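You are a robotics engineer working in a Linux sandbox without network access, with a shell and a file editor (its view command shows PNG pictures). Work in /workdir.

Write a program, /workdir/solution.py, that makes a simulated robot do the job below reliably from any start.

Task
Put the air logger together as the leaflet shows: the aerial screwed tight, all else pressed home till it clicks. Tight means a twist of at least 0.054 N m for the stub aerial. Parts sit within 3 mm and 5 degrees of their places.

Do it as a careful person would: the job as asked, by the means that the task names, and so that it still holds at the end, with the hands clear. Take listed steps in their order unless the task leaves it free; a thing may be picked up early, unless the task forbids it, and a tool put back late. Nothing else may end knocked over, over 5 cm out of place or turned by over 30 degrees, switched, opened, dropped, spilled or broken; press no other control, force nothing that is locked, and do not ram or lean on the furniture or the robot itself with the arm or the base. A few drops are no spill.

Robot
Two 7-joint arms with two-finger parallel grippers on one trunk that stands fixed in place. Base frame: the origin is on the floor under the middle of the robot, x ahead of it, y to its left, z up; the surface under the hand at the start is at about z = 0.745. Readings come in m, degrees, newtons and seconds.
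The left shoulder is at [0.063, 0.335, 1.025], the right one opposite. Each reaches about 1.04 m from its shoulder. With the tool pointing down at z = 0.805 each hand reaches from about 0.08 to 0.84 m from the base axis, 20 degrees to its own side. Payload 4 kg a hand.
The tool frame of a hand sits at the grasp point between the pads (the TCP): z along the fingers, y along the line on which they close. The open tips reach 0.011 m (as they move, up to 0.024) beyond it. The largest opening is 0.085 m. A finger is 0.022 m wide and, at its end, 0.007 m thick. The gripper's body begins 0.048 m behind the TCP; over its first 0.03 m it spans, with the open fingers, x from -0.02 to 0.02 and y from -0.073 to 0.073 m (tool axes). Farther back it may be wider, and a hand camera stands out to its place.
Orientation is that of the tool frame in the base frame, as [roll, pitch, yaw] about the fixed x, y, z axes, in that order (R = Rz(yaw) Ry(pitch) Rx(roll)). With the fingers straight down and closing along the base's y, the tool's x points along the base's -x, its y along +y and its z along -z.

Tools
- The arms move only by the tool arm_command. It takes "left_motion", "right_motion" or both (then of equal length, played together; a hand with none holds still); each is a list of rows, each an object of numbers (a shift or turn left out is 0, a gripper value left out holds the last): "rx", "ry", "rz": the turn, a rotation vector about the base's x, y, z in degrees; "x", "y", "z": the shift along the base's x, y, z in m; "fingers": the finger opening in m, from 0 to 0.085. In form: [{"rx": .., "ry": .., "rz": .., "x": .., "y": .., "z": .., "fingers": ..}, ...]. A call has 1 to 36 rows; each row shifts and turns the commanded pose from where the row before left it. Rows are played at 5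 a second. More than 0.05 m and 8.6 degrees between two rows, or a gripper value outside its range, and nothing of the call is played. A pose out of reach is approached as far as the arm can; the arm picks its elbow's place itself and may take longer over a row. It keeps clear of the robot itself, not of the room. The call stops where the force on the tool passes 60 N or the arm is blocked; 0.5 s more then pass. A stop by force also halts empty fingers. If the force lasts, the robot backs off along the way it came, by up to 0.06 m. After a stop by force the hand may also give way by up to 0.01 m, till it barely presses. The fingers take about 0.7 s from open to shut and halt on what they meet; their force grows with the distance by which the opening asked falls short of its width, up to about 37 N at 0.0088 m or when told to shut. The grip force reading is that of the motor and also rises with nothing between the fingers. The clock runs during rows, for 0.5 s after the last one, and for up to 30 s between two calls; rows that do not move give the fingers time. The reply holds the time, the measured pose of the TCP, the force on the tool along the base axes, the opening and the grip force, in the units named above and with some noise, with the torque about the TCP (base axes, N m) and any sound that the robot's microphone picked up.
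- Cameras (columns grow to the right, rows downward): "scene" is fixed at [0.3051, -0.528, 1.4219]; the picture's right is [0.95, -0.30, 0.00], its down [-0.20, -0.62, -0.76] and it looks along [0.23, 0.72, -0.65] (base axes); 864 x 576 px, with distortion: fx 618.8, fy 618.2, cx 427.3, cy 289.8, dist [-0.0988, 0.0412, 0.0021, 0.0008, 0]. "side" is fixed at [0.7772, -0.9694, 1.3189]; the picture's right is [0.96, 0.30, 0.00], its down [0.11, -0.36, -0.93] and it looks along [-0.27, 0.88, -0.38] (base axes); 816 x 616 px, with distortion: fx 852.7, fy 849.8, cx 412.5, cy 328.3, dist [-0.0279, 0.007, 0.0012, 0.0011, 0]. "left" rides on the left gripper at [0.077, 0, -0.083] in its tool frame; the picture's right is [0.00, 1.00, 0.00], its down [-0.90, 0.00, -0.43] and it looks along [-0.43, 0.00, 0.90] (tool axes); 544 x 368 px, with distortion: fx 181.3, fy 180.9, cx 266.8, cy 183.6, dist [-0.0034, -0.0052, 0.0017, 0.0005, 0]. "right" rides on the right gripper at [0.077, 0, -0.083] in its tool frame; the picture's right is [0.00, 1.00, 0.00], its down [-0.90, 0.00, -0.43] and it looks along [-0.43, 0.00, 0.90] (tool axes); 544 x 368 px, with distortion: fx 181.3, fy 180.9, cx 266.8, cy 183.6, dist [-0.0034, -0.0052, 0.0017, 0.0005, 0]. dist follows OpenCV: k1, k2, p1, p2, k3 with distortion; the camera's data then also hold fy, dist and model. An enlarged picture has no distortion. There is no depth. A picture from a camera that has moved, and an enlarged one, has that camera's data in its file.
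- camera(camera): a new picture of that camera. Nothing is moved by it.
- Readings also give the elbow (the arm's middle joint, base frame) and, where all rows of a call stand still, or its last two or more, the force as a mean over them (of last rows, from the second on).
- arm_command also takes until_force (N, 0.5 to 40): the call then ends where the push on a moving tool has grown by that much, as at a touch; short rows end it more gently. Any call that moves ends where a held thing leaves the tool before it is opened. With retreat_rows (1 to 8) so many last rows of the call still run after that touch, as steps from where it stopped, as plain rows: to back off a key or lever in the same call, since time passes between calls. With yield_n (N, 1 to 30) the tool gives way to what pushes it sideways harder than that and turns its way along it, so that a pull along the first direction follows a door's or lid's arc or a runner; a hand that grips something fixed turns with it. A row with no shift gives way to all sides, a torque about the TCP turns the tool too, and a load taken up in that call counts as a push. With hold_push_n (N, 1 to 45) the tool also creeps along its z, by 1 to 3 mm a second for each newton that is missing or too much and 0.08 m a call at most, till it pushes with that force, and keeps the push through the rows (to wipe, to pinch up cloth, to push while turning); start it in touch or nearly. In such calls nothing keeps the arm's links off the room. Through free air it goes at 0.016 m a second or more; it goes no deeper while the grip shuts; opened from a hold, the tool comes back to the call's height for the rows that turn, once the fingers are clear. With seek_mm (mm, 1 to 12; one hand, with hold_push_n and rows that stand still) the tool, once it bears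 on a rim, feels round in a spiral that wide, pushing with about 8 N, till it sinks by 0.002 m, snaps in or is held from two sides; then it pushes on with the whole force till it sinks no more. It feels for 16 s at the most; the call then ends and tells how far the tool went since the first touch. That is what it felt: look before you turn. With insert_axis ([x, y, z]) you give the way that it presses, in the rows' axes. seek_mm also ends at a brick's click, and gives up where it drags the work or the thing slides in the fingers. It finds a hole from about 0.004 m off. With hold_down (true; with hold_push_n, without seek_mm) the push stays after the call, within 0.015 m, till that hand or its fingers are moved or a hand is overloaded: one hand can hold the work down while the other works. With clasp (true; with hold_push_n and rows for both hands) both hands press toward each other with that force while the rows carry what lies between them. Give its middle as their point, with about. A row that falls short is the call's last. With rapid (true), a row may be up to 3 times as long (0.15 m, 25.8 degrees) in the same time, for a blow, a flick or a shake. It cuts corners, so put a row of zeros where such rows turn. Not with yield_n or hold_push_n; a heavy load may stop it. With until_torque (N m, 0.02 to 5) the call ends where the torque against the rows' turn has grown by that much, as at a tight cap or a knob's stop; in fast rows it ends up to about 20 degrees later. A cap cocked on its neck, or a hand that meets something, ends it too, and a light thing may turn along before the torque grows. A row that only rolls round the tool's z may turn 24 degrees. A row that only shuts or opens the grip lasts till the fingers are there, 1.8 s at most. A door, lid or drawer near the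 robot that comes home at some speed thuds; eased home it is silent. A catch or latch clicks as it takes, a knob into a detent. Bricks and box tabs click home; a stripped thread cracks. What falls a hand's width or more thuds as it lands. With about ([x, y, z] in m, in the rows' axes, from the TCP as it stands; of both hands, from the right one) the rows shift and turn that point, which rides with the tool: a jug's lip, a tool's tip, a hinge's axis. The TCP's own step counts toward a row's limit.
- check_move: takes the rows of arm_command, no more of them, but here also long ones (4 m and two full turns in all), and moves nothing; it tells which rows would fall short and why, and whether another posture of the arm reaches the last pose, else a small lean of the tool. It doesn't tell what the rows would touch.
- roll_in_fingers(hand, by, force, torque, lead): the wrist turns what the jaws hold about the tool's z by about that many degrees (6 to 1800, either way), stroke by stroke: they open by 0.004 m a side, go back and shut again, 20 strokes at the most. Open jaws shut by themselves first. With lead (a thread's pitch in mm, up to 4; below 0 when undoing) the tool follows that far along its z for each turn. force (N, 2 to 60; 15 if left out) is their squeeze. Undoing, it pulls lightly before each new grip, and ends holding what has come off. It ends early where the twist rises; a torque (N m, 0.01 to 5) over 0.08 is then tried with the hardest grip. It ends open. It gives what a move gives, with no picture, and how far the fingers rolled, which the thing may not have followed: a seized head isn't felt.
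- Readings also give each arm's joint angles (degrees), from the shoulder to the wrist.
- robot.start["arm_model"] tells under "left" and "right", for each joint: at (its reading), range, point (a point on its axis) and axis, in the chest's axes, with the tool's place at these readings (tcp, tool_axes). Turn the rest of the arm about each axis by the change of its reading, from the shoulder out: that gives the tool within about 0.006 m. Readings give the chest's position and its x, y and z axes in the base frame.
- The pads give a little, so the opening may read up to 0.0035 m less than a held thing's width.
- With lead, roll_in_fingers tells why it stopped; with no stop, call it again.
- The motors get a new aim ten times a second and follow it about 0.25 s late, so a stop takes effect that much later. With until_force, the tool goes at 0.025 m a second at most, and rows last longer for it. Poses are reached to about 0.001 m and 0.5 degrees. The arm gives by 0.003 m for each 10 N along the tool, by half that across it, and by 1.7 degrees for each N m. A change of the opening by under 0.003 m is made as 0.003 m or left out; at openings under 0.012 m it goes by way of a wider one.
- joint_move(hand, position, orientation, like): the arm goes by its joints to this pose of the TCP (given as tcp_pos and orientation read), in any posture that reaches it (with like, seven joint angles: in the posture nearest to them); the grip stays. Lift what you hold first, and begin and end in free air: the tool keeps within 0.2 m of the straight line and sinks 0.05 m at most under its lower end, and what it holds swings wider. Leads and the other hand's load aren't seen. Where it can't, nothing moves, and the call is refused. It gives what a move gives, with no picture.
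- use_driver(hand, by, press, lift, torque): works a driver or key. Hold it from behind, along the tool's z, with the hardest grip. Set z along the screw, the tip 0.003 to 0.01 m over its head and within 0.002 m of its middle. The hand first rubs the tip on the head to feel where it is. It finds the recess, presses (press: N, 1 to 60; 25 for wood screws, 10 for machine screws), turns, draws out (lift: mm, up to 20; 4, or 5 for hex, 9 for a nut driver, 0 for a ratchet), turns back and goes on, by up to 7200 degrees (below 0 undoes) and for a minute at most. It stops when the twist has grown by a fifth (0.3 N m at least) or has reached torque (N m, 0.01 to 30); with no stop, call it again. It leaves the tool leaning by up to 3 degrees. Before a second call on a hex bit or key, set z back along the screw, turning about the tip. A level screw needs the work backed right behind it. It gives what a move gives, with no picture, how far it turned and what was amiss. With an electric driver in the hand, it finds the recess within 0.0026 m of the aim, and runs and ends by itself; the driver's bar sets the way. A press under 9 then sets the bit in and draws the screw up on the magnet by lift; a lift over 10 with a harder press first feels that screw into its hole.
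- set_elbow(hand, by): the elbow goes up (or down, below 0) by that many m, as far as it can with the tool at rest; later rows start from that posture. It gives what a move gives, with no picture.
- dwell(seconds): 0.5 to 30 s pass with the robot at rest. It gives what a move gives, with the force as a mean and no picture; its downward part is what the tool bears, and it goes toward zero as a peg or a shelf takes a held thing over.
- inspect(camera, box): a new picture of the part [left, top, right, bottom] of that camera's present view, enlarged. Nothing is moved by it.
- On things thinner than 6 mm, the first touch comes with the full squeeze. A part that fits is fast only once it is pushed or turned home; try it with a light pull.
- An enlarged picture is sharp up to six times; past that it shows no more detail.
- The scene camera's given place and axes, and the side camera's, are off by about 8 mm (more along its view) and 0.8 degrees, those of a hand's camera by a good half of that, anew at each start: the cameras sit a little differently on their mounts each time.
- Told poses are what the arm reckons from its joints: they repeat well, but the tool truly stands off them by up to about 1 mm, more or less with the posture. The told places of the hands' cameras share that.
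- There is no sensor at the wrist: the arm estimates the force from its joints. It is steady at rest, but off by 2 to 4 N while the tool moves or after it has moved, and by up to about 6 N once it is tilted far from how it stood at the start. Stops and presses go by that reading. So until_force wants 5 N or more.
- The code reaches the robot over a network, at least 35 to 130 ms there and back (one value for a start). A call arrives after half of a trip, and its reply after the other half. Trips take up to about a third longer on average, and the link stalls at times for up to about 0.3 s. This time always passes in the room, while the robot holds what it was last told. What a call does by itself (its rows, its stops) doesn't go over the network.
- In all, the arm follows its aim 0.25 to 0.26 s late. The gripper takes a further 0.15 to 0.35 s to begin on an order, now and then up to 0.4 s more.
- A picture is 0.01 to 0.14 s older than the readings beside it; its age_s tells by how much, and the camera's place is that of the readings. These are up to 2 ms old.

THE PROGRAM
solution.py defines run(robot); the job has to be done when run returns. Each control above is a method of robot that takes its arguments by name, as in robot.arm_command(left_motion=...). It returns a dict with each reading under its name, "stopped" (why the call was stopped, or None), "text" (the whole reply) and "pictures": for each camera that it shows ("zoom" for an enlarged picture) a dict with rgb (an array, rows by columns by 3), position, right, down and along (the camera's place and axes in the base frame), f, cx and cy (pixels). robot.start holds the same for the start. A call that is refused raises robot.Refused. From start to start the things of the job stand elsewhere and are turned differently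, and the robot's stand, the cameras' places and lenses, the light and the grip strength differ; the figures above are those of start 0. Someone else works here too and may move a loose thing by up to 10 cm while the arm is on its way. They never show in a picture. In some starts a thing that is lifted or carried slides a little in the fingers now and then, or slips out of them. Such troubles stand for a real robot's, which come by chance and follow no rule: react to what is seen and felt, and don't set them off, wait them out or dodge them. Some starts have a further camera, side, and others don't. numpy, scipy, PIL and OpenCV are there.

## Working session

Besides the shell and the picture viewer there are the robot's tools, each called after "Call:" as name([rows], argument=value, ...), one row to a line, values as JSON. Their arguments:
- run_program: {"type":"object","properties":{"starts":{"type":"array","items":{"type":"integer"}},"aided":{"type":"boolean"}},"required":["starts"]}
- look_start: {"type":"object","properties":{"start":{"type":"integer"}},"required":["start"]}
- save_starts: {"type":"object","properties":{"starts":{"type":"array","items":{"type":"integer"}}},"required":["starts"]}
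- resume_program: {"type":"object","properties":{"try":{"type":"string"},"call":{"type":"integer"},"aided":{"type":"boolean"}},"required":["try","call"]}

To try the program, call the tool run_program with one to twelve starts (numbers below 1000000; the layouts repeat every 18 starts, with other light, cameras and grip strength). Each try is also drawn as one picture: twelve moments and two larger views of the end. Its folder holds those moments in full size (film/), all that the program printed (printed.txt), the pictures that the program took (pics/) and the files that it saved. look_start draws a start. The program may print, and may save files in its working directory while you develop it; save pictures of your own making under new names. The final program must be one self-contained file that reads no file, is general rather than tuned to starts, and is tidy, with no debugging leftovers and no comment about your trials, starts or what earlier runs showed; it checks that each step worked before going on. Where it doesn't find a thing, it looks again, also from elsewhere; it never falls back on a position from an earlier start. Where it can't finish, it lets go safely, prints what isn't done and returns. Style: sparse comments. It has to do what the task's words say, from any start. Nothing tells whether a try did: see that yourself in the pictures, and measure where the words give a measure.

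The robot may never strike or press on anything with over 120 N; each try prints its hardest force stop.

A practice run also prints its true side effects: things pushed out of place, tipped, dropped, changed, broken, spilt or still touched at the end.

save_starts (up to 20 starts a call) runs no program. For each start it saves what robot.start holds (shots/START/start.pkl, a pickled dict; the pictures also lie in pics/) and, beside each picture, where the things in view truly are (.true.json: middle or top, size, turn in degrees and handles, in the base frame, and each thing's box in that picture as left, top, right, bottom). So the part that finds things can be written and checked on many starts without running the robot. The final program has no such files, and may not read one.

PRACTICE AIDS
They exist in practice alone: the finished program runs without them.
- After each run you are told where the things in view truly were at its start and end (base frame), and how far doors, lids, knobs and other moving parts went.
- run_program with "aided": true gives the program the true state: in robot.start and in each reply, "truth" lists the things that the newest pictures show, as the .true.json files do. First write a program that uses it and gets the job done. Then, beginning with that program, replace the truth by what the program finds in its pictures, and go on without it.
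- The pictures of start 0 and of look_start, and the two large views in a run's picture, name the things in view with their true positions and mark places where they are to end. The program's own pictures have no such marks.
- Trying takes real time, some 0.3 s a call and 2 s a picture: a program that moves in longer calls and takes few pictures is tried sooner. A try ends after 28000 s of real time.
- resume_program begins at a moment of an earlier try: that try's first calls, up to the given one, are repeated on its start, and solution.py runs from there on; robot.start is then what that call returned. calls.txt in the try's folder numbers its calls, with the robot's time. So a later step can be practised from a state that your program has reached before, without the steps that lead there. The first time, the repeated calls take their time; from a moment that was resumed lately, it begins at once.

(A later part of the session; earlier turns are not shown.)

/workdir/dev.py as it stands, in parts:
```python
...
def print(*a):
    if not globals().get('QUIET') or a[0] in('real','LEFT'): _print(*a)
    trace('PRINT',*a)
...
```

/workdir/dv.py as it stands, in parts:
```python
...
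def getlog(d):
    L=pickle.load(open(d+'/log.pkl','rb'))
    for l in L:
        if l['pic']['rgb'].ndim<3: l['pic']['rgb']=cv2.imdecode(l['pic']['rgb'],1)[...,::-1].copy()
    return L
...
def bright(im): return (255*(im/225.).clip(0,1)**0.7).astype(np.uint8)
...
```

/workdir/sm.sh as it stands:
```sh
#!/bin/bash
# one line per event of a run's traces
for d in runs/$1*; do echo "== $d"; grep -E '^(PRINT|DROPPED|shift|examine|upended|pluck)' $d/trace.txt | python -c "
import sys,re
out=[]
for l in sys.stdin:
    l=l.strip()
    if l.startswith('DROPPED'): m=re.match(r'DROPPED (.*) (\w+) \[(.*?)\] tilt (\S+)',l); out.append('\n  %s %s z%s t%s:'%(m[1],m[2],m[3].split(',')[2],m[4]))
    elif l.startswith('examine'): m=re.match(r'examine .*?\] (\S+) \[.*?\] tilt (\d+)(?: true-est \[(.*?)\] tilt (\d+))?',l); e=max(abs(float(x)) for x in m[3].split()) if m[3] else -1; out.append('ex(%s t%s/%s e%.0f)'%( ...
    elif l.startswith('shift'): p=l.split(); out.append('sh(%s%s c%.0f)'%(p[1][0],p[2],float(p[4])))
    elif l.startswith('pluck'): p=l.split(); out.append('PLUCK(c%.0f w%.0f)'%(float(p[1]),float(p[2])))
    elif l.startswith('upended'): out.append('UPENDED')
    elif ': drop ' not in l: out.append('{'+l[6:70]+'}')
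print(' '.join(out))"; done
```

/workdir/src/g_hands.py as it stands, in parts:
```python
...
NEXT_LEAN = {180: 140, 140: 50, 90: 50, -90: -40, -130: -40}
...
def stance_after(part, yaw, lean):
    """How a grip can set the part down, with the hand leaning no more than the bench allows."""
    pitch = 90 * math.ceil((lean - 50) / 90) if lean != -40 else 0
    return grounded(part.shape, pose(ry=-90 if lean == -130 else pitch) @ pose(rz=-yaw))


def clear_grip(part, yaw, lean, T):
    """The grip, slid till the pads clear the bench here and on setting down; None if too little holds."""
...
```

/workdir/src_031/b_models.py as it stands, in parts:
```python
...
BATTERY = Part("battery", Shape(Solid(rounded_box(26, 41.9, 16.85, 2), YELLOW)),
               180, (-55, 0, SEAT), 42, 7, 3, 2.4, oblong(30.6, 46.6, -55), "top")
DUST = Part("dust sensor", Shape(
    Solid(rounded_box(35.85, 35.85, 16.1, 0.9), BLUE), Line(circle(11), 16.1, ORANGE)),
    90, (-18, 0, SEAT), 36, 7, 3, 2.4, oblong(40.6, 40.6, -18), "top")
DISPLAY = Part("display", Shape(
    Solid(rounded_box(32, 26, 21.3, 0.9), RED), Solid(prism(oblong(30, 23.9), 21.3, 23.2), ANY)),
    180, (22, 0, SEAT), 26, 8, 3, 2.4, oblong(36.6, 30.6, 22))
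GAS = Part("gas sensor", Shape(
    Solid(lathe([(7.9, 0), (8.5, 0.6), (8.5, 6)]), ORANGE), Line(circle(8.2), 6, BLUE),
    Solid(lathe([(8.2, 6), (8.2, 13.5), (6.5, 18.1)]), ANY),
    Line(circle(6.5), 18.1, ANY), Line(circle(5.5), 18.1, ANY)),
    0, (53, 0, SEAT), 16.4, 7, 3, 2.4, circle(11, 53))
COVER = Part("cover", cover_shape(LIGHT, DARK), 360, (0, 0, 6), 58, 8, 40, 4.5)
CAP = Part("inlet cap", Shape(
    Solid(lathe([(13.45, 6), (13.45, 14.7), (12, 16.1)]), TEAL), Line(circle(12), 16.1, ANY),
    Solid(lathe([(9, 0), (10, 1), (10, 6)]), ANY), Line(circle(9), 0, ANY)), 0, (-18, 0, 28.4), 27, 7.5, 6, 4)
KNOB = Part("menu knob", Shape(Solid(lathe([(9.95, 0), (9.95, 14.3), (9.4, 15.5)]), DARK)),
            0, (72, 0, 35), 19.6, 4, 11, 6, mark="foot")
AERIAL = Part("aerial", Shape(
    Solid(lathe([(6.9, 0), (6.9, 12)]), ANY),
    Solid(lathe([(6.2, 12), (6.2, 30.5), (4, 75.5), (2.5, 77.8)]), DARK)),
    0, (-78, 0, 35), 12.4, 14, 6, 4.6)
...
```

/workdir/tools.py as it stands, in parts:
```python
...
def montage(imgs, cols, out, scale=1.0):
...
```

```bash
cd /workdir; grep -n 'shift left 90' runs/032_start10/trace.txt | head -3; awk '/^shift left 90/{n++} n>=1 && n<=2' runs/032_start10/trace.txt | cut -c1-200 | head -70
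```

```text
385:shift left 90 180 4.198804561675758 gas sensor
406:shift left 90 180 1.401823417909666 gas sensor
426:shift left 90 180 1.401823417909666 gas sensor
shift left 90 180 4.198804561675758 gas sensor
put_down 0.0 [ 440.    -20.    753.5  -127.28    0.   -127.28]
  [341] 651s carry/rise l [432.  -21.3 829.8] [179.9, 1.5, -169.1] o=16.3 F=[-1.7, -3.1, -0.1]    
carry 0 2
  [342] 660s carry/travel l [449.8 -20.3 830.1] [180.0, -0.1, -0.4] o=16.3 F=[0.5, -0.6, 1.1]  q=[-125  -44 -154   87  -22   54  -21]  
  [343] 661s shift/put_down l [450.2 -19.8 785.3] [179.9, -0.1, -0.4] o=16.3 F=[-0.4, -1.8, 2.6]    
regauge (0.97, [-0.02, -0.01, -0.02, 0.0]) (0.96, [0.01, -0.01, -0.1, 0.0]) (0.97, [0.25, 0.01, -0.38, 0.31]) (0.97, [-0.02, -0.01, -0.02, 0.0]) true-est [ 0.79 -0.18  0.39] tilt 90
  [345] 662s shift/put_down l [450.  -19.8 781.3] [180.0, -0.1, -0.4] o=16.3 F=[-0.7, -2.3, 1.7]    
  [346] 664s release/lower l [450.4 -19.8 772.7] [180.0, -0.1, -0.4] o=16.3 F=[-2.1, -0.9, 1.8] {'until_force': 5}  STOP stopped in row 7 (left hand): the force on the tool changed by as much as was a
  [347] 665s put_down/release l [450.4 -19.9 772.7] [180.0, -0.1, -0.4] o=16.3 F=[-2.1, -0.8, 1.5]    
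  [348] 667s let_go/fingers l [450.4 -19.9 772.7] [180.0, -0.1, -0.4] o=30.4 F=[-2.1, -0.8, 1.1]    
  [349] 668s release/let_go l [449.8 -19.6 812.9] [180.0, -0.1, -0.4] o=30.4 F=[-0.9, -2.4, 0.3]    
  [350] 669s reach_for/rise l [450.3 -20.  895.1] [179.9, -0.2, -0.4] o=30.4 F=[0.0, -2.7, 0.7]    
  [351] 670s reach_for/travel l [449.3 -19.6 878.6] [180.0, -0.1, 0.1] o=30.4 F=[-1.5, -1.2, 0.4]  q=[-125  -40 -154   84  -19   60  -24]  
recheck gas sensor 0.84 [440.79 -19.69 753.5  127.23  -0.11 127.23] [-0.   -0.31  0.  ] true-est [ 0.16 -0.3  -0.5 ] tilt 91
  [353] 672s pick/reach_for l [449.6 -19.4 798.4] [180.0, -0.1, 0.1] o=30.4 F=[-1.5, -1.8, 1.3]    
recheck gas sensor 0.94 [440.88 -19.76 753.5  127.28  -0.   127.28] [-0.    0.07 -0.  ] true-est [ 0.07 -0.24 -0.5 ] tilt 91
  [355] 674s pick/reach_for l [449.6 -19.8 772.2] [180.0, -0.1, 0.1] o=30.4 F=[-2.4, -2.3, 0.0] {'until_force': 12}   
  [356] 676s reach_for/fingers l [449.6 -19.8 772.1] [180.0, -0.1, 0.1] o=16.3 F=[-2.1, -2.3, -0.1]    
grip 0.98 [ 0.65  0.04  0.06  0.26 -0.1   0.  ] true-est [ 0.26 -0.2   0.5 ] tilt 91
  [358] 677s shift/pick l [449.9 -19.8 792.4] [180.0, -0.1, 0.1] o=16.3 F=[-0.9, -0.5, 0.3]    
shift left 90 180 1.401823417909666 gas sensor
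put_down 0.0 [ 440.    -20.    753.5  -127.28    0.   -127.28]
  [359] 679s carry/rise l [449.9 -19.8 829. ] [180.0, -0.1, 0.1] o=16.3 F=[-0.4, -1.8, 0.9]    
carry 0 1
  [360] 680s shift/put_down l [448.5 -19.6 783.9] [180.0, -0.1, 0.1] o=16.3 F=[-0.3, -0.5, 1.2]    
regauge (0.97, [-0.01, 0.0, -0.01, -0.0]) (0.97, [-0.0, 0.0, -0.03, -0.0]) (0.97, [-0.09, 0.0, -0.0, -1.08]) (0.97, [-0.01, 0.0, -0.01, -0.0]) true-est [ 0.37 -0.4  -0.31] tilt 91
  [362] 682s shift/put_down l [448.5 -20.  779.5] [180.0, -0.1, -0.4] o=16.3 F=[-0.4, -0.7, 0.0]    
  [363] 684s release/lower l [448.1 -19.6 771.7] [180.0, -0.1, -0.4] o=16.3 F=[-1.0, -1.5, 1.8] {'until_force': 5}  STOP stopped in row 7 (left hand): the force on the tool changed by as much as was a
  [364] 684s put_down/release l [448.1 -19.6 771.8] [180.0, -0.1, -0.4] o=16.3 F=[-0.7, -1.5, 1.2]    
  [365] 686s let_go/fingers l [448.1 -19.6 771.7] [180.0, -0.1, -0.4] o=30.4 F=[-0.7, -1.4, 1.1]    
  [366] 687s release/let_go l [448.4 -19.8 811.9] [180.0, -0.2, -0.4] o=30.4 F=[-0.4, -2.1, -0.6]    
  [367] 688s reach_for/rise l [448.2 -19.1 895.2] [179.9, -0.2, -0.4] o=30.4 F=[-0.8, -2.5, -0.6]    
  [368] 689s reach_for/travel l [448.9 -19.7 877.9] [-180.0, -0.1, 0.0] o=30.4 F=[-1.0, -1.5, 0.7]  q=[-125  -40 -154   84  -19   60  -24]  
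recheck gas sensor 0.84 [439.74 -20.34 753.5  127.24  -0.08 127.24] [-0.    0.34  0.  ] true-est [ 0.21  0.35 -0.5 ] tilt 91
  [370] 691s pick/reach_for l [449.1 -20.3 798.2] [180.0, -0.1, 0.0] o=30.4 F=[-0.4, -1.7, 1.7]    
recheck gas sensor 0.93 [439.82 -20.36 753.5  127.27  -0.01 127.27] [-0.    0.01 -0.  ] true-est [ 0.13  0.36 -0.5 ] tilt 91
  [372] 693s pick/reach_for l [448.5 -20.6 772.1] [180.0, -0.1, 0.0] o=30.4 F=[-0.8, -1.0, 0.8] {'until_force': 12}   
  [373] 694s reach_for/fingers l [448.5 -20.6 772.2] [180.0, -0.1, 0.0] o=16.3 F=[-0.8, -1.4, 0.9]    
grip 0.98 [ 0.55  0.05  0.07  0.26 -0.1   0.  ] true-est [ 0.35 -0.39 -0.5 ] tilt 91
  [375] 696s shift/pick l [448.8 -20.  792.3] [180.0, -0.1, 0.0] o=16.3 F=[-1.3, -2.9, 0.0]    
```

```bash
cd /workdir; awk '/^shift left 20.*cover/{n++} n>=1 && n<=2' runs/032_start17/trace.txt | cut -c1-200 | head -60; echo ......; awk '/^shift left 50.*knob/{n++} n>=1' runs/032_start7/trace.txt | cut -c1-200 | head -40
```

```text
shift left 20 0 6.9491706632821115 cover
put_down 2.0 [340.   0. 745.   0.   0. 180.]
  [485] 935s carry/rise l [268.2 255.1 828.6] [180.0, -20.0, 150.1] o=58.0 F=[-0.3, 1.3, -4.8]    
carry 0 3
  [486] 937s carry/travel l [268.6 255.  935.2] [-179.7, -20.1, 149.9] o=58.0 F=[2.6, -1.3, -1.2]  q=[  40   13   20  120   -1   68 -168]  
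PRINT REFUSED joint_move it found no way there; nothing moved left [ 0.35 -0.    0.83] [-180.  -20.  180.]
put_down 2.243640856893456 [260. 260. 745.   0.   0. 150.]
carry 0 2
  [487] 939s carry/travel l [265.9 256.5 827.9] [179.8, -20.1, 149.9] o=58.0 F=[1.3, -1.4, -3.6]  q=[  37   27   19  128   -6   46 -164]  
  [488] 940s shift/put_down l [266.  256.3 782.8] [179.8, -20.0, 149.9] o=58.0 F=[2.1, -0.5, -3.4]    
regauge (0.98, [0.0, -0.02, 0.01, -0.01]) (0.99, [0.0, -0.04, 0.39, -0.0]) (0.99, [0.02, -0.04, 0.36, -0.03]) (0.98, [0.0, -0.02, 0.01, -0.01]) true-est [-0.91 -0.19 -0.08] tilt 0
  [490] 941s shift/put_down l [265.8 256.4 778.5] [179.8, -20.1, 149.9] o=58.0 F=[1.2, -1.3, -5.3]    
  [491] 943s release/lower l [266.5 256.3 770.7] [179.9, -20.0, 149.9] o=58.0 F=[2.2, -1.9, -3.6] {'until_force': 5}  STOP stopped in row 6 (left hand): the force on the tool changed by as much as was
  [492] 944s put_down/release l [266.5 256.2 770.7] [179.8, -20.1, 149.9] o=58.0 F=[2.1, -1.8, -2.7]    
  [493] 945s let_go/fingers l [266.5 256.2 770.7] [179.8, -20.1, 149.9] o=72.1 F=[2.2, -2.0, -3.2]    
  [494] 947s release/let_go l [285.9 244.7 832.7] [179.8, -20.1, 149.9] o=72.1 F=[0.4, -0.4, -4.5]    
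  [495] 948s reach_for/rise l [285.7 245.3 894.5] [179.9, -19.9, 150.0] o=72.1 F=[1.0, -1.1, -2.8]    
  [496] 949s reach_for/travel l [296.1 239.  873.2] [179.9, -20.1, 149.9] o=72.1 F=[1.6, 0.0, -1.8]  q=[  50   26   35  120  -11   59 -158]  
recheck cover 1.0 [260.46 259.91 745.    -0.     0.   149.92] [-0.45 -0.15 -0.08] true-est [-0.46  0.09  0.  ] tilt 0
  [498] 951s pick/reach_for l [284.4 246.3 828.4] [179.9, -20.1, 149.9] o=72.1 F=[2.2, -0.1, -3.2]    
recheck cover 0.99 [260.62 260.13 745.    -0.     0.   149.92] [-0.02 -0.27 -0.01] true-est [-0.62 -0.13  0.  ] tilt 0
  [500] 954s pick/reach_for l [265.6 256.6 770.7] [179.9, -20.1, 149.9] o=72.1 F=[1.8, 0.0, -1.5] {'until_force': 12}   
  [501] 956s reach_for/fingers l [266.  256.3 771.1] [179.9, -20.1, 149.9] o=58.0 F=[2.7, -1.0, -2.0]    
grip 0.98 [ 0.29 -0.19 -0.03  0.09  0.1   0.04] true-est [-0.14  0.03  0.  ] tilt 0
  [503] 958s shift/pick l [266.1 256.4 790.8] [179.9, -20.0, 149.9] o=58.0 F=[1.3, -1.2, -3.3]    
shift left 20 0 6.9491706632821115 cover
put_down 2.0 [340.   0. 745.   0.   0. 180.]
  [504] 963s carry/rise l [265.8 256.5 828.8] [179.9, -20.0, 149.9] o=58.0 F=[-0.6, -2.6, -5.5]    
carry 0 3
  [505] 965s carry/travel l [266.2 256.6 935. ] [179.8, -19.8, 149.8] o=58.0 F=[2.2, -2.1, -4.2]  q=[  40   12   20  120    0   68 -169]  
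PRINT REFUSED joint_move it found no way there; nothing moved left [ 0.35 -0.    0.83] [180. -20. 180.]
put_down 2.2513036168784497 [260. 260. 745.   0.   0. 150.]
carry 0 2
  [506] 967s carry/travel l [265.8 257.  827.7] [179.8, -20.1, 150.2] o=58.0 F=[2.1, -1.6, -2.7]  q=[  37   27   19  128   -6   46 -164]  
  [507] 968s shift/put_down l [265.8 256.6 782.9] [179.8, -20.1, 150.2] o=58.0 F=[1.4, -2.0, -2.6]    
regauge (0.98, [0.0, 0.01, 0.0, -0.0]) (0.99, [0.0, 0.0, 0.2, -0.0]) (0.99, [0.02, 0.01, 0.15, -0.06]) (0.98, [0.0, 0.01, 0.0, -0.0]) true-est [-0.93 -0.28  0.2 ] tilt 0
  [509] 969s shift/put_down l [266.  256.4 779.4] [179.8, -20.1, 150.2] o=58.0 F=[1.4, -1.5, -2.0]    
  [510] 971s release/lower l [266.3 256.4 771. ] [179.9, -20.1, 150.2] o=58.0 F=[0.0, -0.3, -3.5] {'until_force': 5}  STOP stopped in row 6 (left hand): the force on the tool changed by as much as was
  [511] 972s put_down/release l [266.4 256.4 770.8] [179.9, -20.1, 150.2] o=58.0 F=[0.9, -1.6, -1.7]    
  [512] 973s let_go/fingers l [266.5 256.4 770.8] [179.9, -20.1, 150.2] o=72.1 F=[0.9, -1.8, -2.0]    
  [513] 975s release/let_go l [285.7 245.5 832.6] [179.9, -20.0, 150.2] o=72.1 F=[2.3, -1.6, -3.2]    
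  [514] 976s reach_for/rise l [285.8 245.5 895.8] [179.9, -19.9, 150.3] o=72.1 F=[3.4, -2.4, -4.0]    
  [515] 977s reach_for/travel l [295.8 239.2 873.4] [179.9, -20.1, 150.2] o=72.1 F=[1.3, -2.2, -3.7]  q=[  50   26   35  120  -11   59 -158]  
recheck cover 1.0 [260.38 260.18 745.     0.    -0.   150.27] [-0.24 -0.34  0.27] true-est [-0.38 -0.18  0.  ] tilt 0
  [517] 978s pick/reach_for l [284.4 246.9 828.9] [179.9, -20.1, 150.2] o=72.1 F=[2.3, -1.0, -2.6]    
recheck cover 1.0 [260.71 260.12 745.    -0.     0.   150.25] [-0.31 -0.11 -0.02] true-est [-0.71 -0.12  0.  ] tilt 0
  [519] 982s pick/reach_for l [265.8 257.2 770.5] [179.9, -20.1, 150.2] o=72.1 F=[0.5, 1.1, -2.4] {'until_force': 12}   
  [520] 984s reach_for/fingers l [266.3 256.7 770.7] [179.8, -20.1, 150.2] o=58.0 F=[0.7, 0.3, -4.9]    
grip 0.98 [ 0.22 -0.21  0.37  0.19  0.1   0.11] true-est [-0.51 -0.37  0.  ] tilt 0
  [522] 985s shift/pick l [266.7 257.  791.1] [179.8, -20.0, 150.2] o=58.0 F=[1.1, -0.6, -5.3]    
......
shift left 50 180 2.529550156116908 menu knob
PRINT menu knob: no clear spot to put it down
  [646] 1336s back_off/rise l [466.  -27.4 894.8] [179.7, 39.3, -116.4] o=19.1 F=[-0.2, -1.0, 0.8]    
PRINT menu knob: no clear spot to put it down
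PRINT menu knob: no clear spot to put it down
PRINT menu knob: no clear spot to put it down
PRINT menu knob: no clear spot to put it down
  [647] 1344s release/lower l [466.2 -27.6 822.8] [179.7, 39.4, -116.3] o=19.1 F=[-1.2, -0.4, 0.6] {'until_force': 5}   
  [648] 1350s release/lower l [466.  -27.7 773.4] [179.7, 39.4, -116.4] o=19.1 F=[-0.3, -1.0, 2.8] {'until_force': 5}  STOP stopped in row 27 (left hand): the force on the tool changed by as much as w
  [649] 1351s withdraw/release l [466.  -27.7 773.4] [179.7, 39.4, -116.3] o=19.1 F=[-0.3, -1.0, 2.4]    
  [650] 1352s let_go/fingers l [465.9 -27.7 773.4] [179.7, 39.4, -116.4] o=33.2 F=[-0.4, -1.2, 2.1]    
  [651] 1354s release/let_go l [454.8 -50.6 804.2] [179.7, 39.4, -116.3] o=33.2 F=[0.6, -3.1, -1.4]    
  [652] 1355s back_off/fingers l [454.8 -50.7 804.2] [179.7, 39.4, -116.3] o=41.1 F=[0.7, -3.0, -1.5]    
  [653] 1356s back_off/rise l [454.3 -50.5 895.6] [179.7, 39.2, -116.4] o=41.1 F=[1.7, -0.9, -0.4]    
  [654] 1357s withdraw/rise l [454.6 -50.8 964.6] [179.7, 39.3, -116.3] o=41.1 F=[1.6, -1.5, -0.5]    
PRINT LEFT ['menu knob', 'aerial']
PRINT real 1825 cpu 249 pictures 214
```

```bash
cd /workdir; cat exp/off.py; cat > exp/t32.py <<'E'
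import sys; sys.path.insert(0,'/workdir/exp')
from off import *
for part in (GAS,KNOB,CAP,DUST,DISPLAY,BATTERY,AERIAL,COVER):
    row=[]
    for lean,nxt in NEXT_LEAN.items():
        for yaw in (0,90) if part.period==180 else (0,):
            st=stance_after(part,yaw,lean)
            row.append('%d>%d/%d:%s'%(lean,nxt,yaw,'ok' if clear_grip(part,yaw,nxt,st) is not None else 'NONE'))
    print(part.name,row)
E
python exp/t32.py; ./sm.sh 030 | grep -a "gas sensor" | cut -c1-300; ./sm.sh 029 | grep -a "gas sensor" | cut -c1-200;  ./sm.sh 028 | grep -a "gas sensor" | cut -c1-200
```

```text
import sys; sys.path.insert(0,'/workdir')
from dv import *
import json,re
class Fake:
    Refused=KeyError
    def __init__(s,k): s.start=pickle.load(open(f'/workdir/shots/{k}/start.pkl','rb'))
def layout(k):
    T={}
    for f in glob.glob(f'/workdir/shots/{k}/**/*.true.json',recursive=True):
        d=json.load(open(f)); d=d if isinstance(d,list) else d.get('things',d)
        for x in d: T[x['name']]=x
    return T
def job(k):
    j=Job(Fake(k)); T=layout(k)
    for n,p in {**NAMES,'aerial holder':HOLDER}.items():
        if n in T: j.note(p,pose(*np.array(T[n]['centre'][:2])*1000,TABLE+6*(p is AERIAL),rz=T[n]['yaw']))
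        else: print('missing',k,n)
    j.arm=j.arms[0]; j.room.wall={0:550,8:550,15:548,16:600}.get(k%18,496)-3
    return j
gas sensor ['180>140/0:NONE', '140>50/0:NONE', '90>50/0:NONE', '-90>-40/0:NONE', '-130>-40/0:NONE']
menu knob ['180>140/0:NONE', '140>50/0:ok', '90>50/0:ok', '-90>-40/0:ok', '-130>-40/0:ok']
inlet cap ['180>140/0:ok', '140>50/0:ok', '90>50/0:ok', '-90>-40/0:ok', '-130>-40/0:ok']
dust sensor ['180>140/0:ok', '140>50/0:ok', '90>50/0:ok', '-90>-40/0:ok', '-130>-40/0:ok']
display ['180>140/0:ok', '180>140/90:ok', '140>50/0:ok', '140>50/90:ok', '90>50/0:ok', '90>50/90:ok', '-90>-40/0:ok', '-90>-40/90:ok', '-130>-40/0:ok', '-130>-40/90:ok']
battery ['180>140/0:ok', '180>140/90:ok', '140>50/0:ok', '140>50/90:ok', '90>50/0:ok', '90>50/90:ok', '-90>-40/0:ok', '-90>-40/90:ok', '-130>-40/0:ok', '-130>-40/90:ok']
aerial ['180>140/0:ok', '140>50/0:ok', '90>50/0:ok', '-90>-40/0:ok', '-130>-40/0:ok']
cover ['180>140/0:ok', '140>50/0:ok', '90>50/0:ok', '-90>-40/0:ok', '-130>-40/0:ok']
  gas sensor carry z 0.754 t0: ex(0.35 t70/0 e87) ex(0.89 t0/0 e0) 
  gas sensor lift z 0.754 t0: ex(0.9 t0/0 e0) 
  gas sensor lift z 0.754 t0: ex(0.91 t0/0 e1) 
  gas sensor lift z 0.754 t0: ex(0.92 t1/0 e0) 
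  gas sensor carry z 0.754 t0: ex(0.91 t0/0 e0) 
  display carry z 0.757 t180: ex(0.24 t84/180 e131) ex(0.99 t180/180 e1) sh(l180 c1) sh(l140 c18) sh(l90 c21) sh(l90 c6) sh(l90 c6) sh(l90 c6) {display: it slipped out of the fingers} ex(0.93 t89/90 e0) {display: the display is not where it was} ex(0.96 t89/90 e0) sh(l90 c33) sh(l90 c6) sh(l90 c6) s
  gas sensor carry z 0.753 t91: ex(0.61 t99/91 e1) sh(l90 c2) sh(l50 c1) 
  battery base z 0.765 t0: ex(0.95 t1/0 e0) sh(l0 c20) {dust sensor: the dust sensor is not where it was} {dust sensor: the fingers met something} {dust sensor: the fingers met something} {dust sensor
  gas sensor carry z 0.754 t0: ex(0.47 t179/0 e18) ex(0.7 t1/0 e0) sh(r0 c8) 
  gas sensor base z 0.764 t21: ex(0.58 t18/21 e1) ex(0.56 t22/21 e1) ex(0.54 t21/21 e1) ex(0.54 t24/21 e1) ex(0.37 t108/21 e370) ex(0.49 t101/21 e116) ex(0.59 t25/21 e1) ex(0.53 t24/21 e1) ex(0.52 t40
ex(0.3 t113/0 e131) ex(0.51 t90/0 e189) ex(0.4 t86/0 e224) ex(0.5 t90/0 e172) ex(0.31 t97/0 e128) ex(0.3 t112/0 e133) {battery: not found: aerial} ex(0.26 t2/0 e119) ex(0.49 t91/0 e188) ex(0.38 t85/0 
  gas sensor lift z 0.754 t0: ex(0.77 t0/0 e0) 
  gas sensor base z 0.766 t0: ex(0.8 t0/0 e0) sh(l0 c59) 
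  gas sensor base z 0.754 t0: ex(0.88 t0/0 e0) 
  gas sensor carry z 0.754 t0: ex(0.89 t0/0 e1) 
  gas sensor carry z 0.754 t0: ex(0.87 t0/0 e1) 
  gas sensor carry z 0.754 t0: ex(0.83 t1/0 e1) 
  gas sensor base z 0.762 t0: ex(0.85 t0/0 e1) sh(l35 c59) 
  gas sensor carry z 0.754 t0: ex(0.39 t105/0 e66) ex(0.76 t0/0 e1) sh(l20 c16) 
  gas sensor base z 0.753 t91: ex(0.66 t90/91 e1) sh(l90 c23) sh(l50 c2) sh(l20 c7) 
  gas sensor carry z 0.754 t0: ex(0.62 t2/0 e0) {gas sensor: it slipped out of the fingers} ex(0.69 t0/0 e0) {cover: it slipped out of the fingers} ex(0.95 t1/0 e1) 
  gas sensor base z 0.766 t0: ex(0.84 t0/0 e0) sh(l0 c85) {gas sensor: it slipped out of the fingers} ex(0.88 t0/0 e0) 
```

```bash
cd /workdir; grep -a -n -B8 'examine aerial' runs/032_start3/trace.txt | grep -a -E 'examine aerial|fallen|DROPPED' | cut -c1-220 | head -24; grep -a -n 'DROPPED aerial' -A14 runs/032_start3/trace.txt | cut -c1-200
```

```text
787-DROPPED aerial base [0.455, 0.226, 0.751] tilt 93 tool [436.2 173.7 882.1]
794-fallen (0.39, 90) (0.39, 91) (0.38, 90) (0.38, 91) (0.37, 90) (0.37, 91) (0.36, 90) (0.36, 90)
795:examine aerial [436.2 173.7] 0.49 [446.64 201.13 780.05  31.16  85.71 -23.12] tilt 90 true-est [-23.6   47.05 -28.8 ] tilt 93
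809-fallen (0.32, 91) (0.31, 105) (0.31, 100) (0.31, 90) (0.3, 91) (0.27, 109) (0.26, 126) (0.25, 72)
810:examine aerial [514. 112.] 0.45 [ 585.44  113.46  780.43 -110.55   25.71  107.64] tilt 91 true-est [-96.74  93.12 -29.08] tilt 93
814-fallen (0.36, 90) (0.36, 110) (0.36, 92) (0.35, 90) (0.3, 99) (0.3, 102) (0.29, 3) (0.27, 99)
815:examine aerial [444. 232.] 0.39 [ 505.28  168.83  767.31 -110.05   25.29  107.68] tilt 90 true-est [-16.6   37.69 -16.22] tilt 93
829-fallen (0.42, 91) (0.41, 91) (0.4, 90) (0.28, 110) (0.26, 74) (0.24, 20) (0.24, 99) (0.24, 63)
830:examine aerial [516. 114.] 0.47 [517.95 155.87 780.51  27.71  87.44 -26.65] tilt 91 true-est [-94.95  92.25 -29.09] tilt 93
834-fallen (0.46, 92) (0.44, 88) (0.42, 88) (0.39, 91) (0.35, 88) (0.33, 63) (0.33, 95) (0.32, 98)
835:examine aerial [660.  82.] 0.46 [667.25 134.08 775.56  84.55  51.81 -66.54] tilt 92 true-est [-204.06  129.93  -23.47] tilt 93
839-fallen (0.45, 90) (0.44, 90) (0.43, 90) (0.43, 90) (0.43, 90) (0.34, 104) (0.32, 100) (0.3, 97)
840:examine aerial [455.8  152.13] 0.46 [456.93 194.36 780.48  28.79  86.17 -25.28] tilt 90 true-est [-33.95  53.72 -29.57] tilt 93
844-fallen (0.42, 90) (0.4, 89) (0.38, 91) (0.28, 13) (0.26, 2) (0.26, 3) (0.26, 58) (0.25, 101)
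845:examine aerial [540.25  98.57] 0.43 [ 578.76  117.24  780.57 -109.97   22.44  105.45] tilt 90 true-est [-90.13  89.22 -29.24] tilt 93
860-fallen (0.42, 91) (0.42, 90) (0.42, 90) (0.4, 90) (0.28, 97) (0.26, 103) (0.25, 72) (0.25, 58)
861:examine aerial [512. 112.] 0.45 [ 574.18  120.35  780.21 -108.8    15.27  101.35] tilt 90 true-est [-85.47  86.25 -28.99] tilt 93
865-fallen (0.36, 92) (0.35, 110) (0.35, 98) (0.33, 90) (0.33, 91) (0.33, 23) (0.32, 51) (0.31, 6)
866:examine aerial [442. 236.] 0.4 [422.11 247.68 751.77  21.77  89.67 -20.01] tilt 92 true-est [-1.89 -4.31  0.35] tilt 93
882-fallen (0.44, 90) (0.42, 90) (0.38, 90) (0.35, 89) (0.3, 109) (0.27, 98) (0.27, 71) (0.26, 113)
883:examine aerial [514. 112.] 0.48 [ 585.18  113.16  780.68 -110.48   25.79  107.61] tilt 90 true-est [-96.51  93.36 -29.35] tilt 93
897-fallen (0.44, 90) (0.43, 90) (0.41, 91) (0.3, 110) (0.26, 70) (0.25, 124) (0.24, 59) (0.24, 70)
898:examine aerial [516. 114.] 0.44 [ 589.44  110.48  780.26 -110.18   26.87  108.64] tilt 90 true-est [-100.77   96.03  -29.19] tilt 93
902-fallen (0.35, 84) (0.34, 95) (0.34, 112) (0.33, 90) (0.33, 97) (0.32, 61) (0.32, 104) (0.32, 65)
787:DROPPED aerial base [0.455, 0.226, 0.751] tilt 93 tool [436.2 173.7 882.1]
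788-PRINT aerial: drop base 93
789-  [690] 1478s back_off/fingers l [436.2 173.7 882.1] [180.0, -0.1, 7.7] o=68.0 F=[0.8, -0.7, -1.8]    
790-  [691] 1479s back_off/rise l [435.7 172.8 894.9] [179.9, -0.2, 7.6] o=68.0 F=[0.3, -0.2, -0.8]    
791-  [692] 1486s examine/travel l [410.4 150.3 909.3] [-179.9, 0.1, -138.0] o=68.0 F=[0.6, -0.2, -1.0]  q=[ 39  21  16 109  -8  51 119]  
792-  [694] 1493s examine/travel l [468.5 159.7 910.1] [179.8, 0.0, -22.9] o=68.0 F=[0.9, 0.8, -1.5]  q=[ 35  27  19 100 -10  55  10]  
793-  [696] 1499s examine/travel l [434.6 208.6 909.7] [179.8, 0.0, 92.2] o=68.0 F=[-0.2, 1.9, -1.5]  q=[  34   21   22  109  -10   51 -100]  
794-fallen (0.39, 90) (0.39, 91) (0.38, 90) (0.38, 91) (0.37, 90) (0.37, 91) (0.36, 90) (0.36, 90)
795-examine aerial [436.2 173.7] 0.49 [446.64 201.13 780.05  31.16  85.71 -23.12] tilt 90 true-est [-23.6   47.05 -28.8 ] tilt 93
796-  [698] 1521s charts/travel l [ 380.   250.1 1040.1] [179.9, -0.2, -0.2] o=68.0 F=[1.3, 1.4, -2.6]  q=[ 30   4  18 104  -1  72 -12]  
797-  [700] 1524s charts/travel l [ 570.2  249.9 1039.1] [-179.9, 0.1, -0.1] o=68.0 F=[1.1, 0.8, 0.3]  q=[19 30 18 69 -9 83 -2]  
798-  [702] 1526s charts/travel l [ 569.3   -0.4 1039. ] [-179.7, 0.0, -0.1] o=68.0 F=[0.3, 1.0, -1.4]  q=[ 40  45  20  42 -14  95 -26]  
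799-  [704] 1528s charts/travel l [ 380.    -0.5 1040.3] [-179.8, -0.1, -0.1] o=68.0 F=[2.6, 1.0, 0.5]  q=[ 60  22  21  82  -8  78 -39]  
800-wall 494.0 0.10001583099365235
801-perched 0.11 [ 0.24  1.39  0.    0.   -0.   -0.66]
```

```bash
cd /workdir; sed -n 802,815p runs/032_start3/trace.txt | cut -c1-150; python - <<'E'
from dv import *
L=getlog('runs/032_start3')
ims=[bright(l['pic']['rgb']) for l in L if l['n'] in (693,695,697,699,701,720,722,724,726)]
print([(l['n'],l['who'][-2:]) for l in L if 690<=l['n']<=730])
montage(ims,3,'/workdir/pics/m.png',0.9)
E
```

```text
  [707] 1531s discover_perched/travel l [ 569.7    0.2 1039.5] [-179.8, -0.1, 0.3] o=68.0 F=[-0.1, 1.1, -1.1]  q=[ 40  45  20  42 -14  95 -27]  
perched 0.12 [ 0.33 -0.57 -0.   -0.   -0.    0.02]
  [709] 1534s discover_perched/travel l [ 569.5  250.6 1039.9] [180.0, -0.1, 0.3] o=68.0 F=[0.8, 1.0, -1.0]  q=[ 20  29  20  70 -10  83  -2]  
perched 0.07 [-0.83 -0.79 -0.   -0.   -0.   -0.08]
  [711] 1541s examine/travel l [486.6  89.7 910. ] [179.9, 0.2, -140.8] o=68.0 F=[1.5, 0.2, -0.3]  q=[ 40  32  17  90 -10  59 120]  
  [713] 1547s examine/travel l [545.   97.  909.5] [-179.8, 0.0, -25.9] o=68.0 F=[0.9, 0.0, -1.1]  q=[ 37  38  20  79 -13  65  10]  
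  [715] 1553s examine/travel l [514.7 147.8 910.3] [179.8, 0.1, 89.2] o=68.0 F=[0.4, -1.0, -1.4]  q=[  35   32   21   90  -13   60 -100]  
fallen (0.32, 91) (0.31, 105) (0.31, 100) (0.31, 90) (0.3, 91) (0.27, 109) (0.26, 126) (0.25, 72)
examine aerial [514. 112.] 0.45 [ 585.44  113.46  780.43 -110.55   25.71  107.64] tilt 91 true-est [-96.74  93.12 -29.08] tilt 93
  [717] 1580s examine/travel l [421.7 205.1 909.8] [-179.8, 0.1, -129.6] o=68.0 F=[1.7, 0.2, -1.0]  q=[ 34  20  20 111  -9  50 120]  
  [719] 1587s examine/travel l [477.7 223.1 909.6] [179.9, 0.0, -15.0] o=68.0 F=[0.8, -0.1, -1.5]  q=[ 28  26  19 102 -10  54  10]  
  [721] 1593s examine/travel l [437.6 266.9 909.4] [179.8, 0.1, 100.2] o=68.0 F=[-0.1, -0.1, -1.6]  q=[  25   20   21  111   -9   50 -100]  
fallen (0.36, 90) (0.36, 110) (0.36, 92) (0.35, 90) (0.3, 99) (0.3, 102) (0.29, 3) (0.27, 99)
examine aerial [444. 232.] 0.39 [ 505.28  168.83  767.31 -110.05   25.29  107.68] tilt 90 true-est [-16.6   37.69 -16.22] tilt 93
[(693, ['examine', 'look']), (695, ['examine', 'look']), (697, ['examine', 'look']), (699, ['charts', 'look']), (701, ['charts', 'look']), (703, ['charts', 'look']), (705, ['charts', 'look']), (706, ['look', 'look']), (708, ['look', 'look']), (710, ['look', 'look']), (712, ['examine', 'look']), (714, ['examine', 'look']), (716, ['examine', 'look']), (718, ['examine', 'look']), (720, ['examine', 'look']), (722, ['examine', 'look']), (724, ['charts', 'look']), (726, ['charts', 'look']), (728, ['charts', 'look']), (730, ['charts', 'look'])]
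```

View /workdir/pics/m.png

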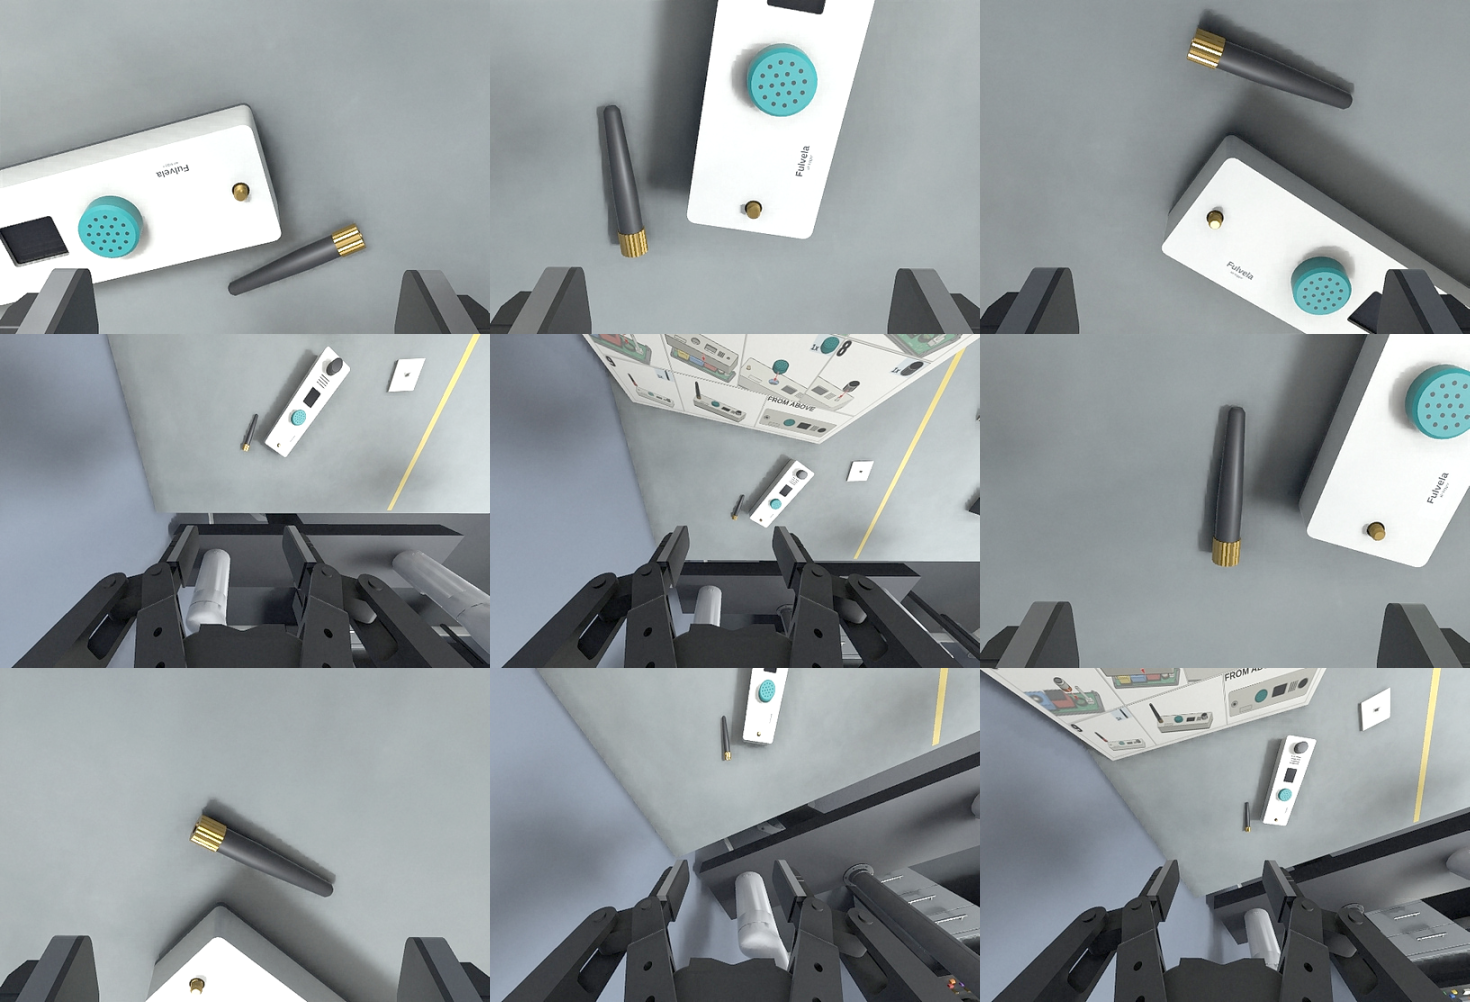

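```bash
cd /workdir; cat src/c_fit.py; cat exp/t26.py; echo -----; cat exp/t28.py
```

```text
# ---------------------------------------------------------------- fitting shapes to pictures

class View:
    """An enlarged picture, its camera's pose and the things that block it."""

    def __init__(self, picture, camera, blockers=()):
        self.rgb = cv2.GaussianBlur(picture["rgb"].astype(np.float32), (0, 0), 0.9)
        self.f, self.centre = picture["f"], np.array([picture["cx"], picture["cy"]])
        self.size = np.array(self.rgb.shape[1::-1])
        self.camera, self.blockers, self.sweeps = camera, list(blockers), {}
        grain = np.median(abs(self.rgb[:, 2:] - self.rgb[:, :-2])) / 2
        self.floor = 0.4 + 1.6 * grain

    def project(self, points):
        local = apply(inverse(self.camera), points)
        depth = np.maximum(local[..., 2:], 1e-3)
        return local[..., :2] / depth * self.f + self.centre, local

    def within(self, pixels, margin=0):
        return ((pixels >= margin) & (pixels <= self.size - 1 - margin)).all(axis=-1)

    def sample(self, image, pixels):
        pixels = np.clip(pixels, -1e4, 1e4).astype(np.float32)
        return cv2.remap(image, pixels[..., 0], pixels[..., 1], cv2.INTER_LINEAR,
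                         borderMode=cv2.BORDER_REPLICATE)

    def scale(self, point):
        """Millimetres per pixel at a point."""
        return max(self.project(point)[1][2], 30.0) / self.f

    def blocked(self, points, margin=1.0):
        hidden = np.zeros(len(points), bool)
        for shape, T in self.blockers:
            back = inverse(T)
            hidden |= shape.hides(apply(back, points), apply(back, self.camera[:3, 3]), margin)
        return hidden

    def outline(self, shape, T, spacing=5.0):
        """Visible edge points in the room, their inward picture normals, tints and pieces."""
        step = spacing * self.scale(apply(T, shape.middle))
        points, along, tints, piece = shape.outline(apply(inverse(T), self.camera[:3, 3]), step)
        points, along = apply(T, points), along @ T[:3, :3].T
        pixels = self.project(points)[0]
        tangent = self.project(points + 0.1 * along)[0] - pixels
        normals = tangent[:, ::-1] * [1, -1] / (np.linalg.norm(tangent, axis=1)[:, None] + 1e-9)
        keep = self.within(pixels, 3)
        keep[keep] = ~self.blocked(points[keep])
        return points[keep], normals[keep], tints[keep], piece[keep]

    def edges(self, pixels, normals, tints, reach):
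        """Offsets and strengths of the edge peaks along each normal."""
        steps = np.arange(-reach - 2, reach + 3)
        across = pixels[:, None] + steps[:, None] * normals[:, None]
        along = normals[:, None, ::-1] * [2.5, -2.5]
        colour = np.mean([self.sample(self.rgb, across + k * along) for k in (-1, 0, 1)], axis=0)
        change = (colour[:, 2:] - colour[:, :-2]) / 2
        signal = np.where(tints.any(axis=1)[:, None], np.einsum("nsc,nc->ns", change, tints),
                          np.linalg.norm(change, axis=2) / 1.7)
        before, here, after = signal[:, :-2], signal[:, 1:-1], signal[:, 2:]
        peak = (here > before) & (here >= after) & (here > self.floor)
        shift = (after - before) / (2 * np.maximum(2 * here - before - after, 1e-6))
        return steps[2:-2] + np.where(peak, shift, 0.0), np.where(peak, here, 0.0)


@dataclass
class Fit:
    T: np.ndarray
    score: float
    spread: np.ndarray = None


FREE = 1e3
RESTING = (FREE, FREE, 0.005, 0.005, 0.005, 5.0)
ROUGH = (FREE, FREE, 8.0, 1.5, 1.5, 5.0)
NEARLY = (0.7, 0.7, 0.7, 0.1, 0.1, 0.1)
LOOSE = (FREE, FREE, FREE, 8.0, 8.0, 8.0)


def refine(shape, views, T, sigma=RESTING, frame=None, reaches=(3.0, 1.5, 0.7, 0.4)):
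    """Moves a shape onto its edges. `sigma` is how far it may go in `frame`, per axis."""
    if frame is None:
        frame = pose(*apply(T, shape.middle))
    rest, prior = inverse(frame) @ T, np.diag(1 / np.square(sigma))
    shift, score = np.zeros(6), 0.0
    for reach in reaches:
        moved, pivot = frame @ pose(*shift) @ rest, frame @ pose(*shift[:3])
        seen = [edge_rows(shape, view, moved, pivot, reach) for view in views]
        seen = [rows for rows in seen if rows is not None]
        if not seen:
            return Fit(T, 0.0)
        step = np.zeros(6)
        for narrowing in (1.0, 0.7, 0.5, 0.35, 0.25):
            normal, pull, hits = prior.copy(), -prior @ shift, []
            for slopes, offsets, strengths, span, floor, scale in seen:
                width = max(span * narrowing, 0.8)
                gaps = offsets - (slopes @ step)[:, None]
                best = np.argmax(np.sqrt(strengths) / (1 + (gaps / width) ** 2), axis=1)
                pick = np.arange(len(best)), best
                weight = strengths[pick] / (strengths[pick] + 3 * floor)
                weight /= (1 + (gaps[pick] / width) ** 2) ** 2
                weight *= 250 / max(len(best), 40)
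                normal += slopes.T @ (slopes * weight[:, None])
                pull += slopes.T @ (weight * offsets[pick])
                near = abs(gaps) < max(1.2, 0.2 / scale)
                hits.append((near & (strengths > 1.5 * floor)).any(axis=1))
            step = np.linalg.solve(normal + 1e-3 * np.eye(6), pull)
        shift += step
        hits = np.concatenate(hits)
        score = hits.sum() / max(len(hits), 25)
    return Fit(frame @ pose(*shift) @ rest, float(score), np.linalg.inv(normal))


def edge_rows(shape, view, T, frame, reach):
    points, normals, tints, _ = view.outline(shape, T)
    if len(points) < 6:
        return None
    pixels, local = view.project(points)
    scale = view.scale(points.mean(axis=0))
    span = int(np.clip(reach / scale, 2, 40))
    offsets, strengths = view.edges(pixels, normals, tints, span)
    slope = np.c_[normals, -(normals * local[:, :2]).sum(axis=1) / local[:, 2]]
    slope = slope * view.f / local[:, 2:] @ view.camera[:3, :3].T @ frame[:3, :3]
    lever = np.radians(apply(inverse(frame), points))
    return np.c_[slope, np.cross(lever, slope)], offsets, strengths, span, view.floor, scale


class Sweep:
    """A picture's blurred edges, against which a shape is tried in many places at once."""

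    def __init__(self, view, point, step):
        cell = step / view.scale(point)
        self.view, self.shrink, self.fields = view, min(1.0, 1.5 / cell), {}
        small = cv2.resize(view.rgb, None, fx=self.shrink, fy=self.shrink, interpolation=cv2.INTER_AREA)
        small = cv2.GaussianBlur(small, (0, 0), max(0.6 * cell * self.shrink, 0.5))
        self.dy, self.dx = np.gradient(small, axis=(0, 1))

    def scores(self, shape, T, shifts):
        view, total = self.view, np.zeros(len(shifts))
        length = 2 * np.pi * shape.radius / view.scale(apply(T, shape.middle))
        points, normals, tints, _ = view.outline(shape, T, max(3.0, length / 70))
        if len(points) < 12:
            return total
        pixels = view.project(points[:, None] + shifts)[0]
        inside, pixels = view.within(pixels), (pixels + 0.5) * self.shrink - 0.5
        for tint in set(map(tuple, tints)):
            if tint not in self.fields:
                self.fields[tint] = edge_field(self.dx, self.dy, np.array(tint), 2.2 + view.floor)
            rows = (tints == tint).all(axis=1)
            nx, ny = normals[rows].T
            want = np.c_[nx, ny] if any(tint) else np.c_[nx * nx - ny * ny, 2 * nx * ny]
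            agree = np.einsum("nsc,nc->ns", view.sample(self.fields[tint], pixels[rows]), want)
            total += (np.maximum(agree, 0) ** 2 * inside[rows]).sum(axis=0)
        return total / len(points)


def search(shape, views, poses, radius, step, heights=(0.0,), keep=4, relief=None):
    """Slides each trial pose over the bench, or over a relief, and returns the best matches."""
    for view in views:
        if step not in view.sweeps:
            view.sweeps[step] = Sweep(view, apply(poses[0], shape.middle), step)
    sweeps = [view.sweeps[step] for view in views]
    ticks = np.arange(-int(radius / step), int(radius / step) + 1) * step
    grid = np.array([(x, y, z) for x in ticks for y in ticks for z in heights
                     if math.hypot(x, y) <= radius])
    found = []
    for T in poses:
        shifts = relief.bear(apply(T, shape.core), grid) if relief else grid
        total = np.mean([sweep.scores(shape, T, shifts) for sweep in sweeps], axis=0)
        for _ in range(math.ceil(keep / len(poses))):
            best = int(np.argmax(total))
            found.append(Fit(pose(*shifts[best]) @ T, total[best]))
            total[np.linalg.norm(shifts - shifts[best], axis=1) < 2.5 * step] = 0
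    return sorted(found, key=lambda fit: -fit.score)[:keep]


def edge_field(dx, dy, tint, floor):
    """Edge directions, of unit length where the edge is strong; doubled angles if untinted."""
    if tint.any():
        field = np.dstack([dx @ tint, dy @ tint])
        return (field / np.hypot(np.linalg.norm(field, axis=2), floor)[..., None]).astype(np.float32)
    field = np.dstack([(dx * dx - dy * dy).mean(axis=2), (2 * dx * dy).mean(axis=2)])
    return (field / ((dx * dx + dy * dy).mean(axis=2) + floor ** 2)[..., None]).astype(np.float32)
import sys,os; os.environ['OMP_NUM_THREADS']=os.environ['OPENBLAS_NUM_THREADS']='1'; sys.path.insert(0,'/workdir')
import dv; from dv import *
import time
dv.trace=lambda *a:None; cv2.setNumThreads(1)
TRUE={v.name:k for k,v in NAMES.items()}; PART={v.name:v for v in NAMES.values()}
def things(e):
    out=[]; fitted=tuple(p for p in STEPS if p.name in e['fitted'])
    for n,p in {**NAMES,'aerial holder':HOLDER}.items():
        t=e['truth'].get(n)
        if t is None or p.name==e['part'] or p in fitted or t['tilt']>2: continue
        out.append((logger(fitted) if p is BASE else p.shape,pose(*np.array(t['centre'][:2])*1000,TABLE+6*(p is AERIAL),rz=t['yaw'])))
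    return out
def one(e):
    p=PART[e['part']]; t=e['truth'][TRUE[e['part']]]; c=np.array(t['centre'])*1000
    views=[viewof(l) for l in e['ls']]; th=things(e); t0=time.process_time()
    fit=match_fallen(p,views,e['xy'],th); dt=time.process_time()-t0
    return dict(run=e['run'],n=e['n'],part=p.name,off=norm(c[:2]-e['xy']),old=e['old'],T=fit.T,score=fit.score,err=norm(c-apply(fit.T,p.shape.middle)),tilt=tilt(fit.T),true=t['tilt'],dt=dt,
                fits=[(f.T,f.score,norm(c-apply(f.T,p.shape.middle))) for f in []])
if __name__=='__main__':
    D=pickle.load(open('exp/fallen.pkl','rb')); k=int(sys.argv[1]); R={}
    for i,e in enumerate(D):
        if i%2==k and (len(sys.argv)<3 or e['part'] in sys.argv[2]): R[i]=one(e)
    pickle.dump(R,open(f'exp/r{k}.pkl','wb'))
-----
import sys; sys.path.insert(0,'/workdir/exp')
from t26 import *
D=pickle.load(open('exp/fallen.pkl','rb')); R={}
for k in (0,1): R.update(pickle.load(open(f'exp/r{k}.pkl','rb')))
def agreed(shape,views,T,reaches):
    fs=[refine(shape,[v],T,(.7,.7,.7,.1,.1,.1),reaches=reaches) for v in views]
    n=np.array([len(v.outline(shape,T)[0]) for v in views])
    return sum(f.score*k for f,k in zip(fs,n))/max(n.sum(),1)
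for i,r in sorted(R.items()):
    e=D[i]; p=PART[e['part']]; views=[viewof(l) for l in e['ls']]
    r['a']=agreed(p.shape,views,r['T'],(0.8,0.4))
    for v in views: v.blockers+=things(e)
    r['b']=agreed(p.shape,views,r['T'],(0.8,0.4))
pickle.dump(R,open('exp/R.pkl','wb'))
for name in PART:
    rs=[r for r in R.values() if r['part']==name]
    if not rs: continue
    good=[r for r in rs if r['err']<4]; bad=[r for r in rs if r['err']>=4]
    print(name,len(rs),'dt %.0f'%np.mean([r['dt'] for r in rs]))
    for key in 'score','a','b':
        print('  ',key,'true lowest',np.sort([r[key] for r in good])[:7],'false highest',np.sort([r[key] for r in bad])[::-1][:6])
    print('   missed',[(r['run'],r['n'],round(r['off']),r['true'],round(r['old'],2),round(r['score'],2)) for r in bad if r['off']<45])
    print('   tilt',[(r['run'],r['n'],r['true'],round(r['tilt']),round(r['b'],2)) for r in good if abs(r['tilt']-r['true'])>8 and not(PART[name].mark and abs(180-r['tilt']-r['true'])<8)])
```

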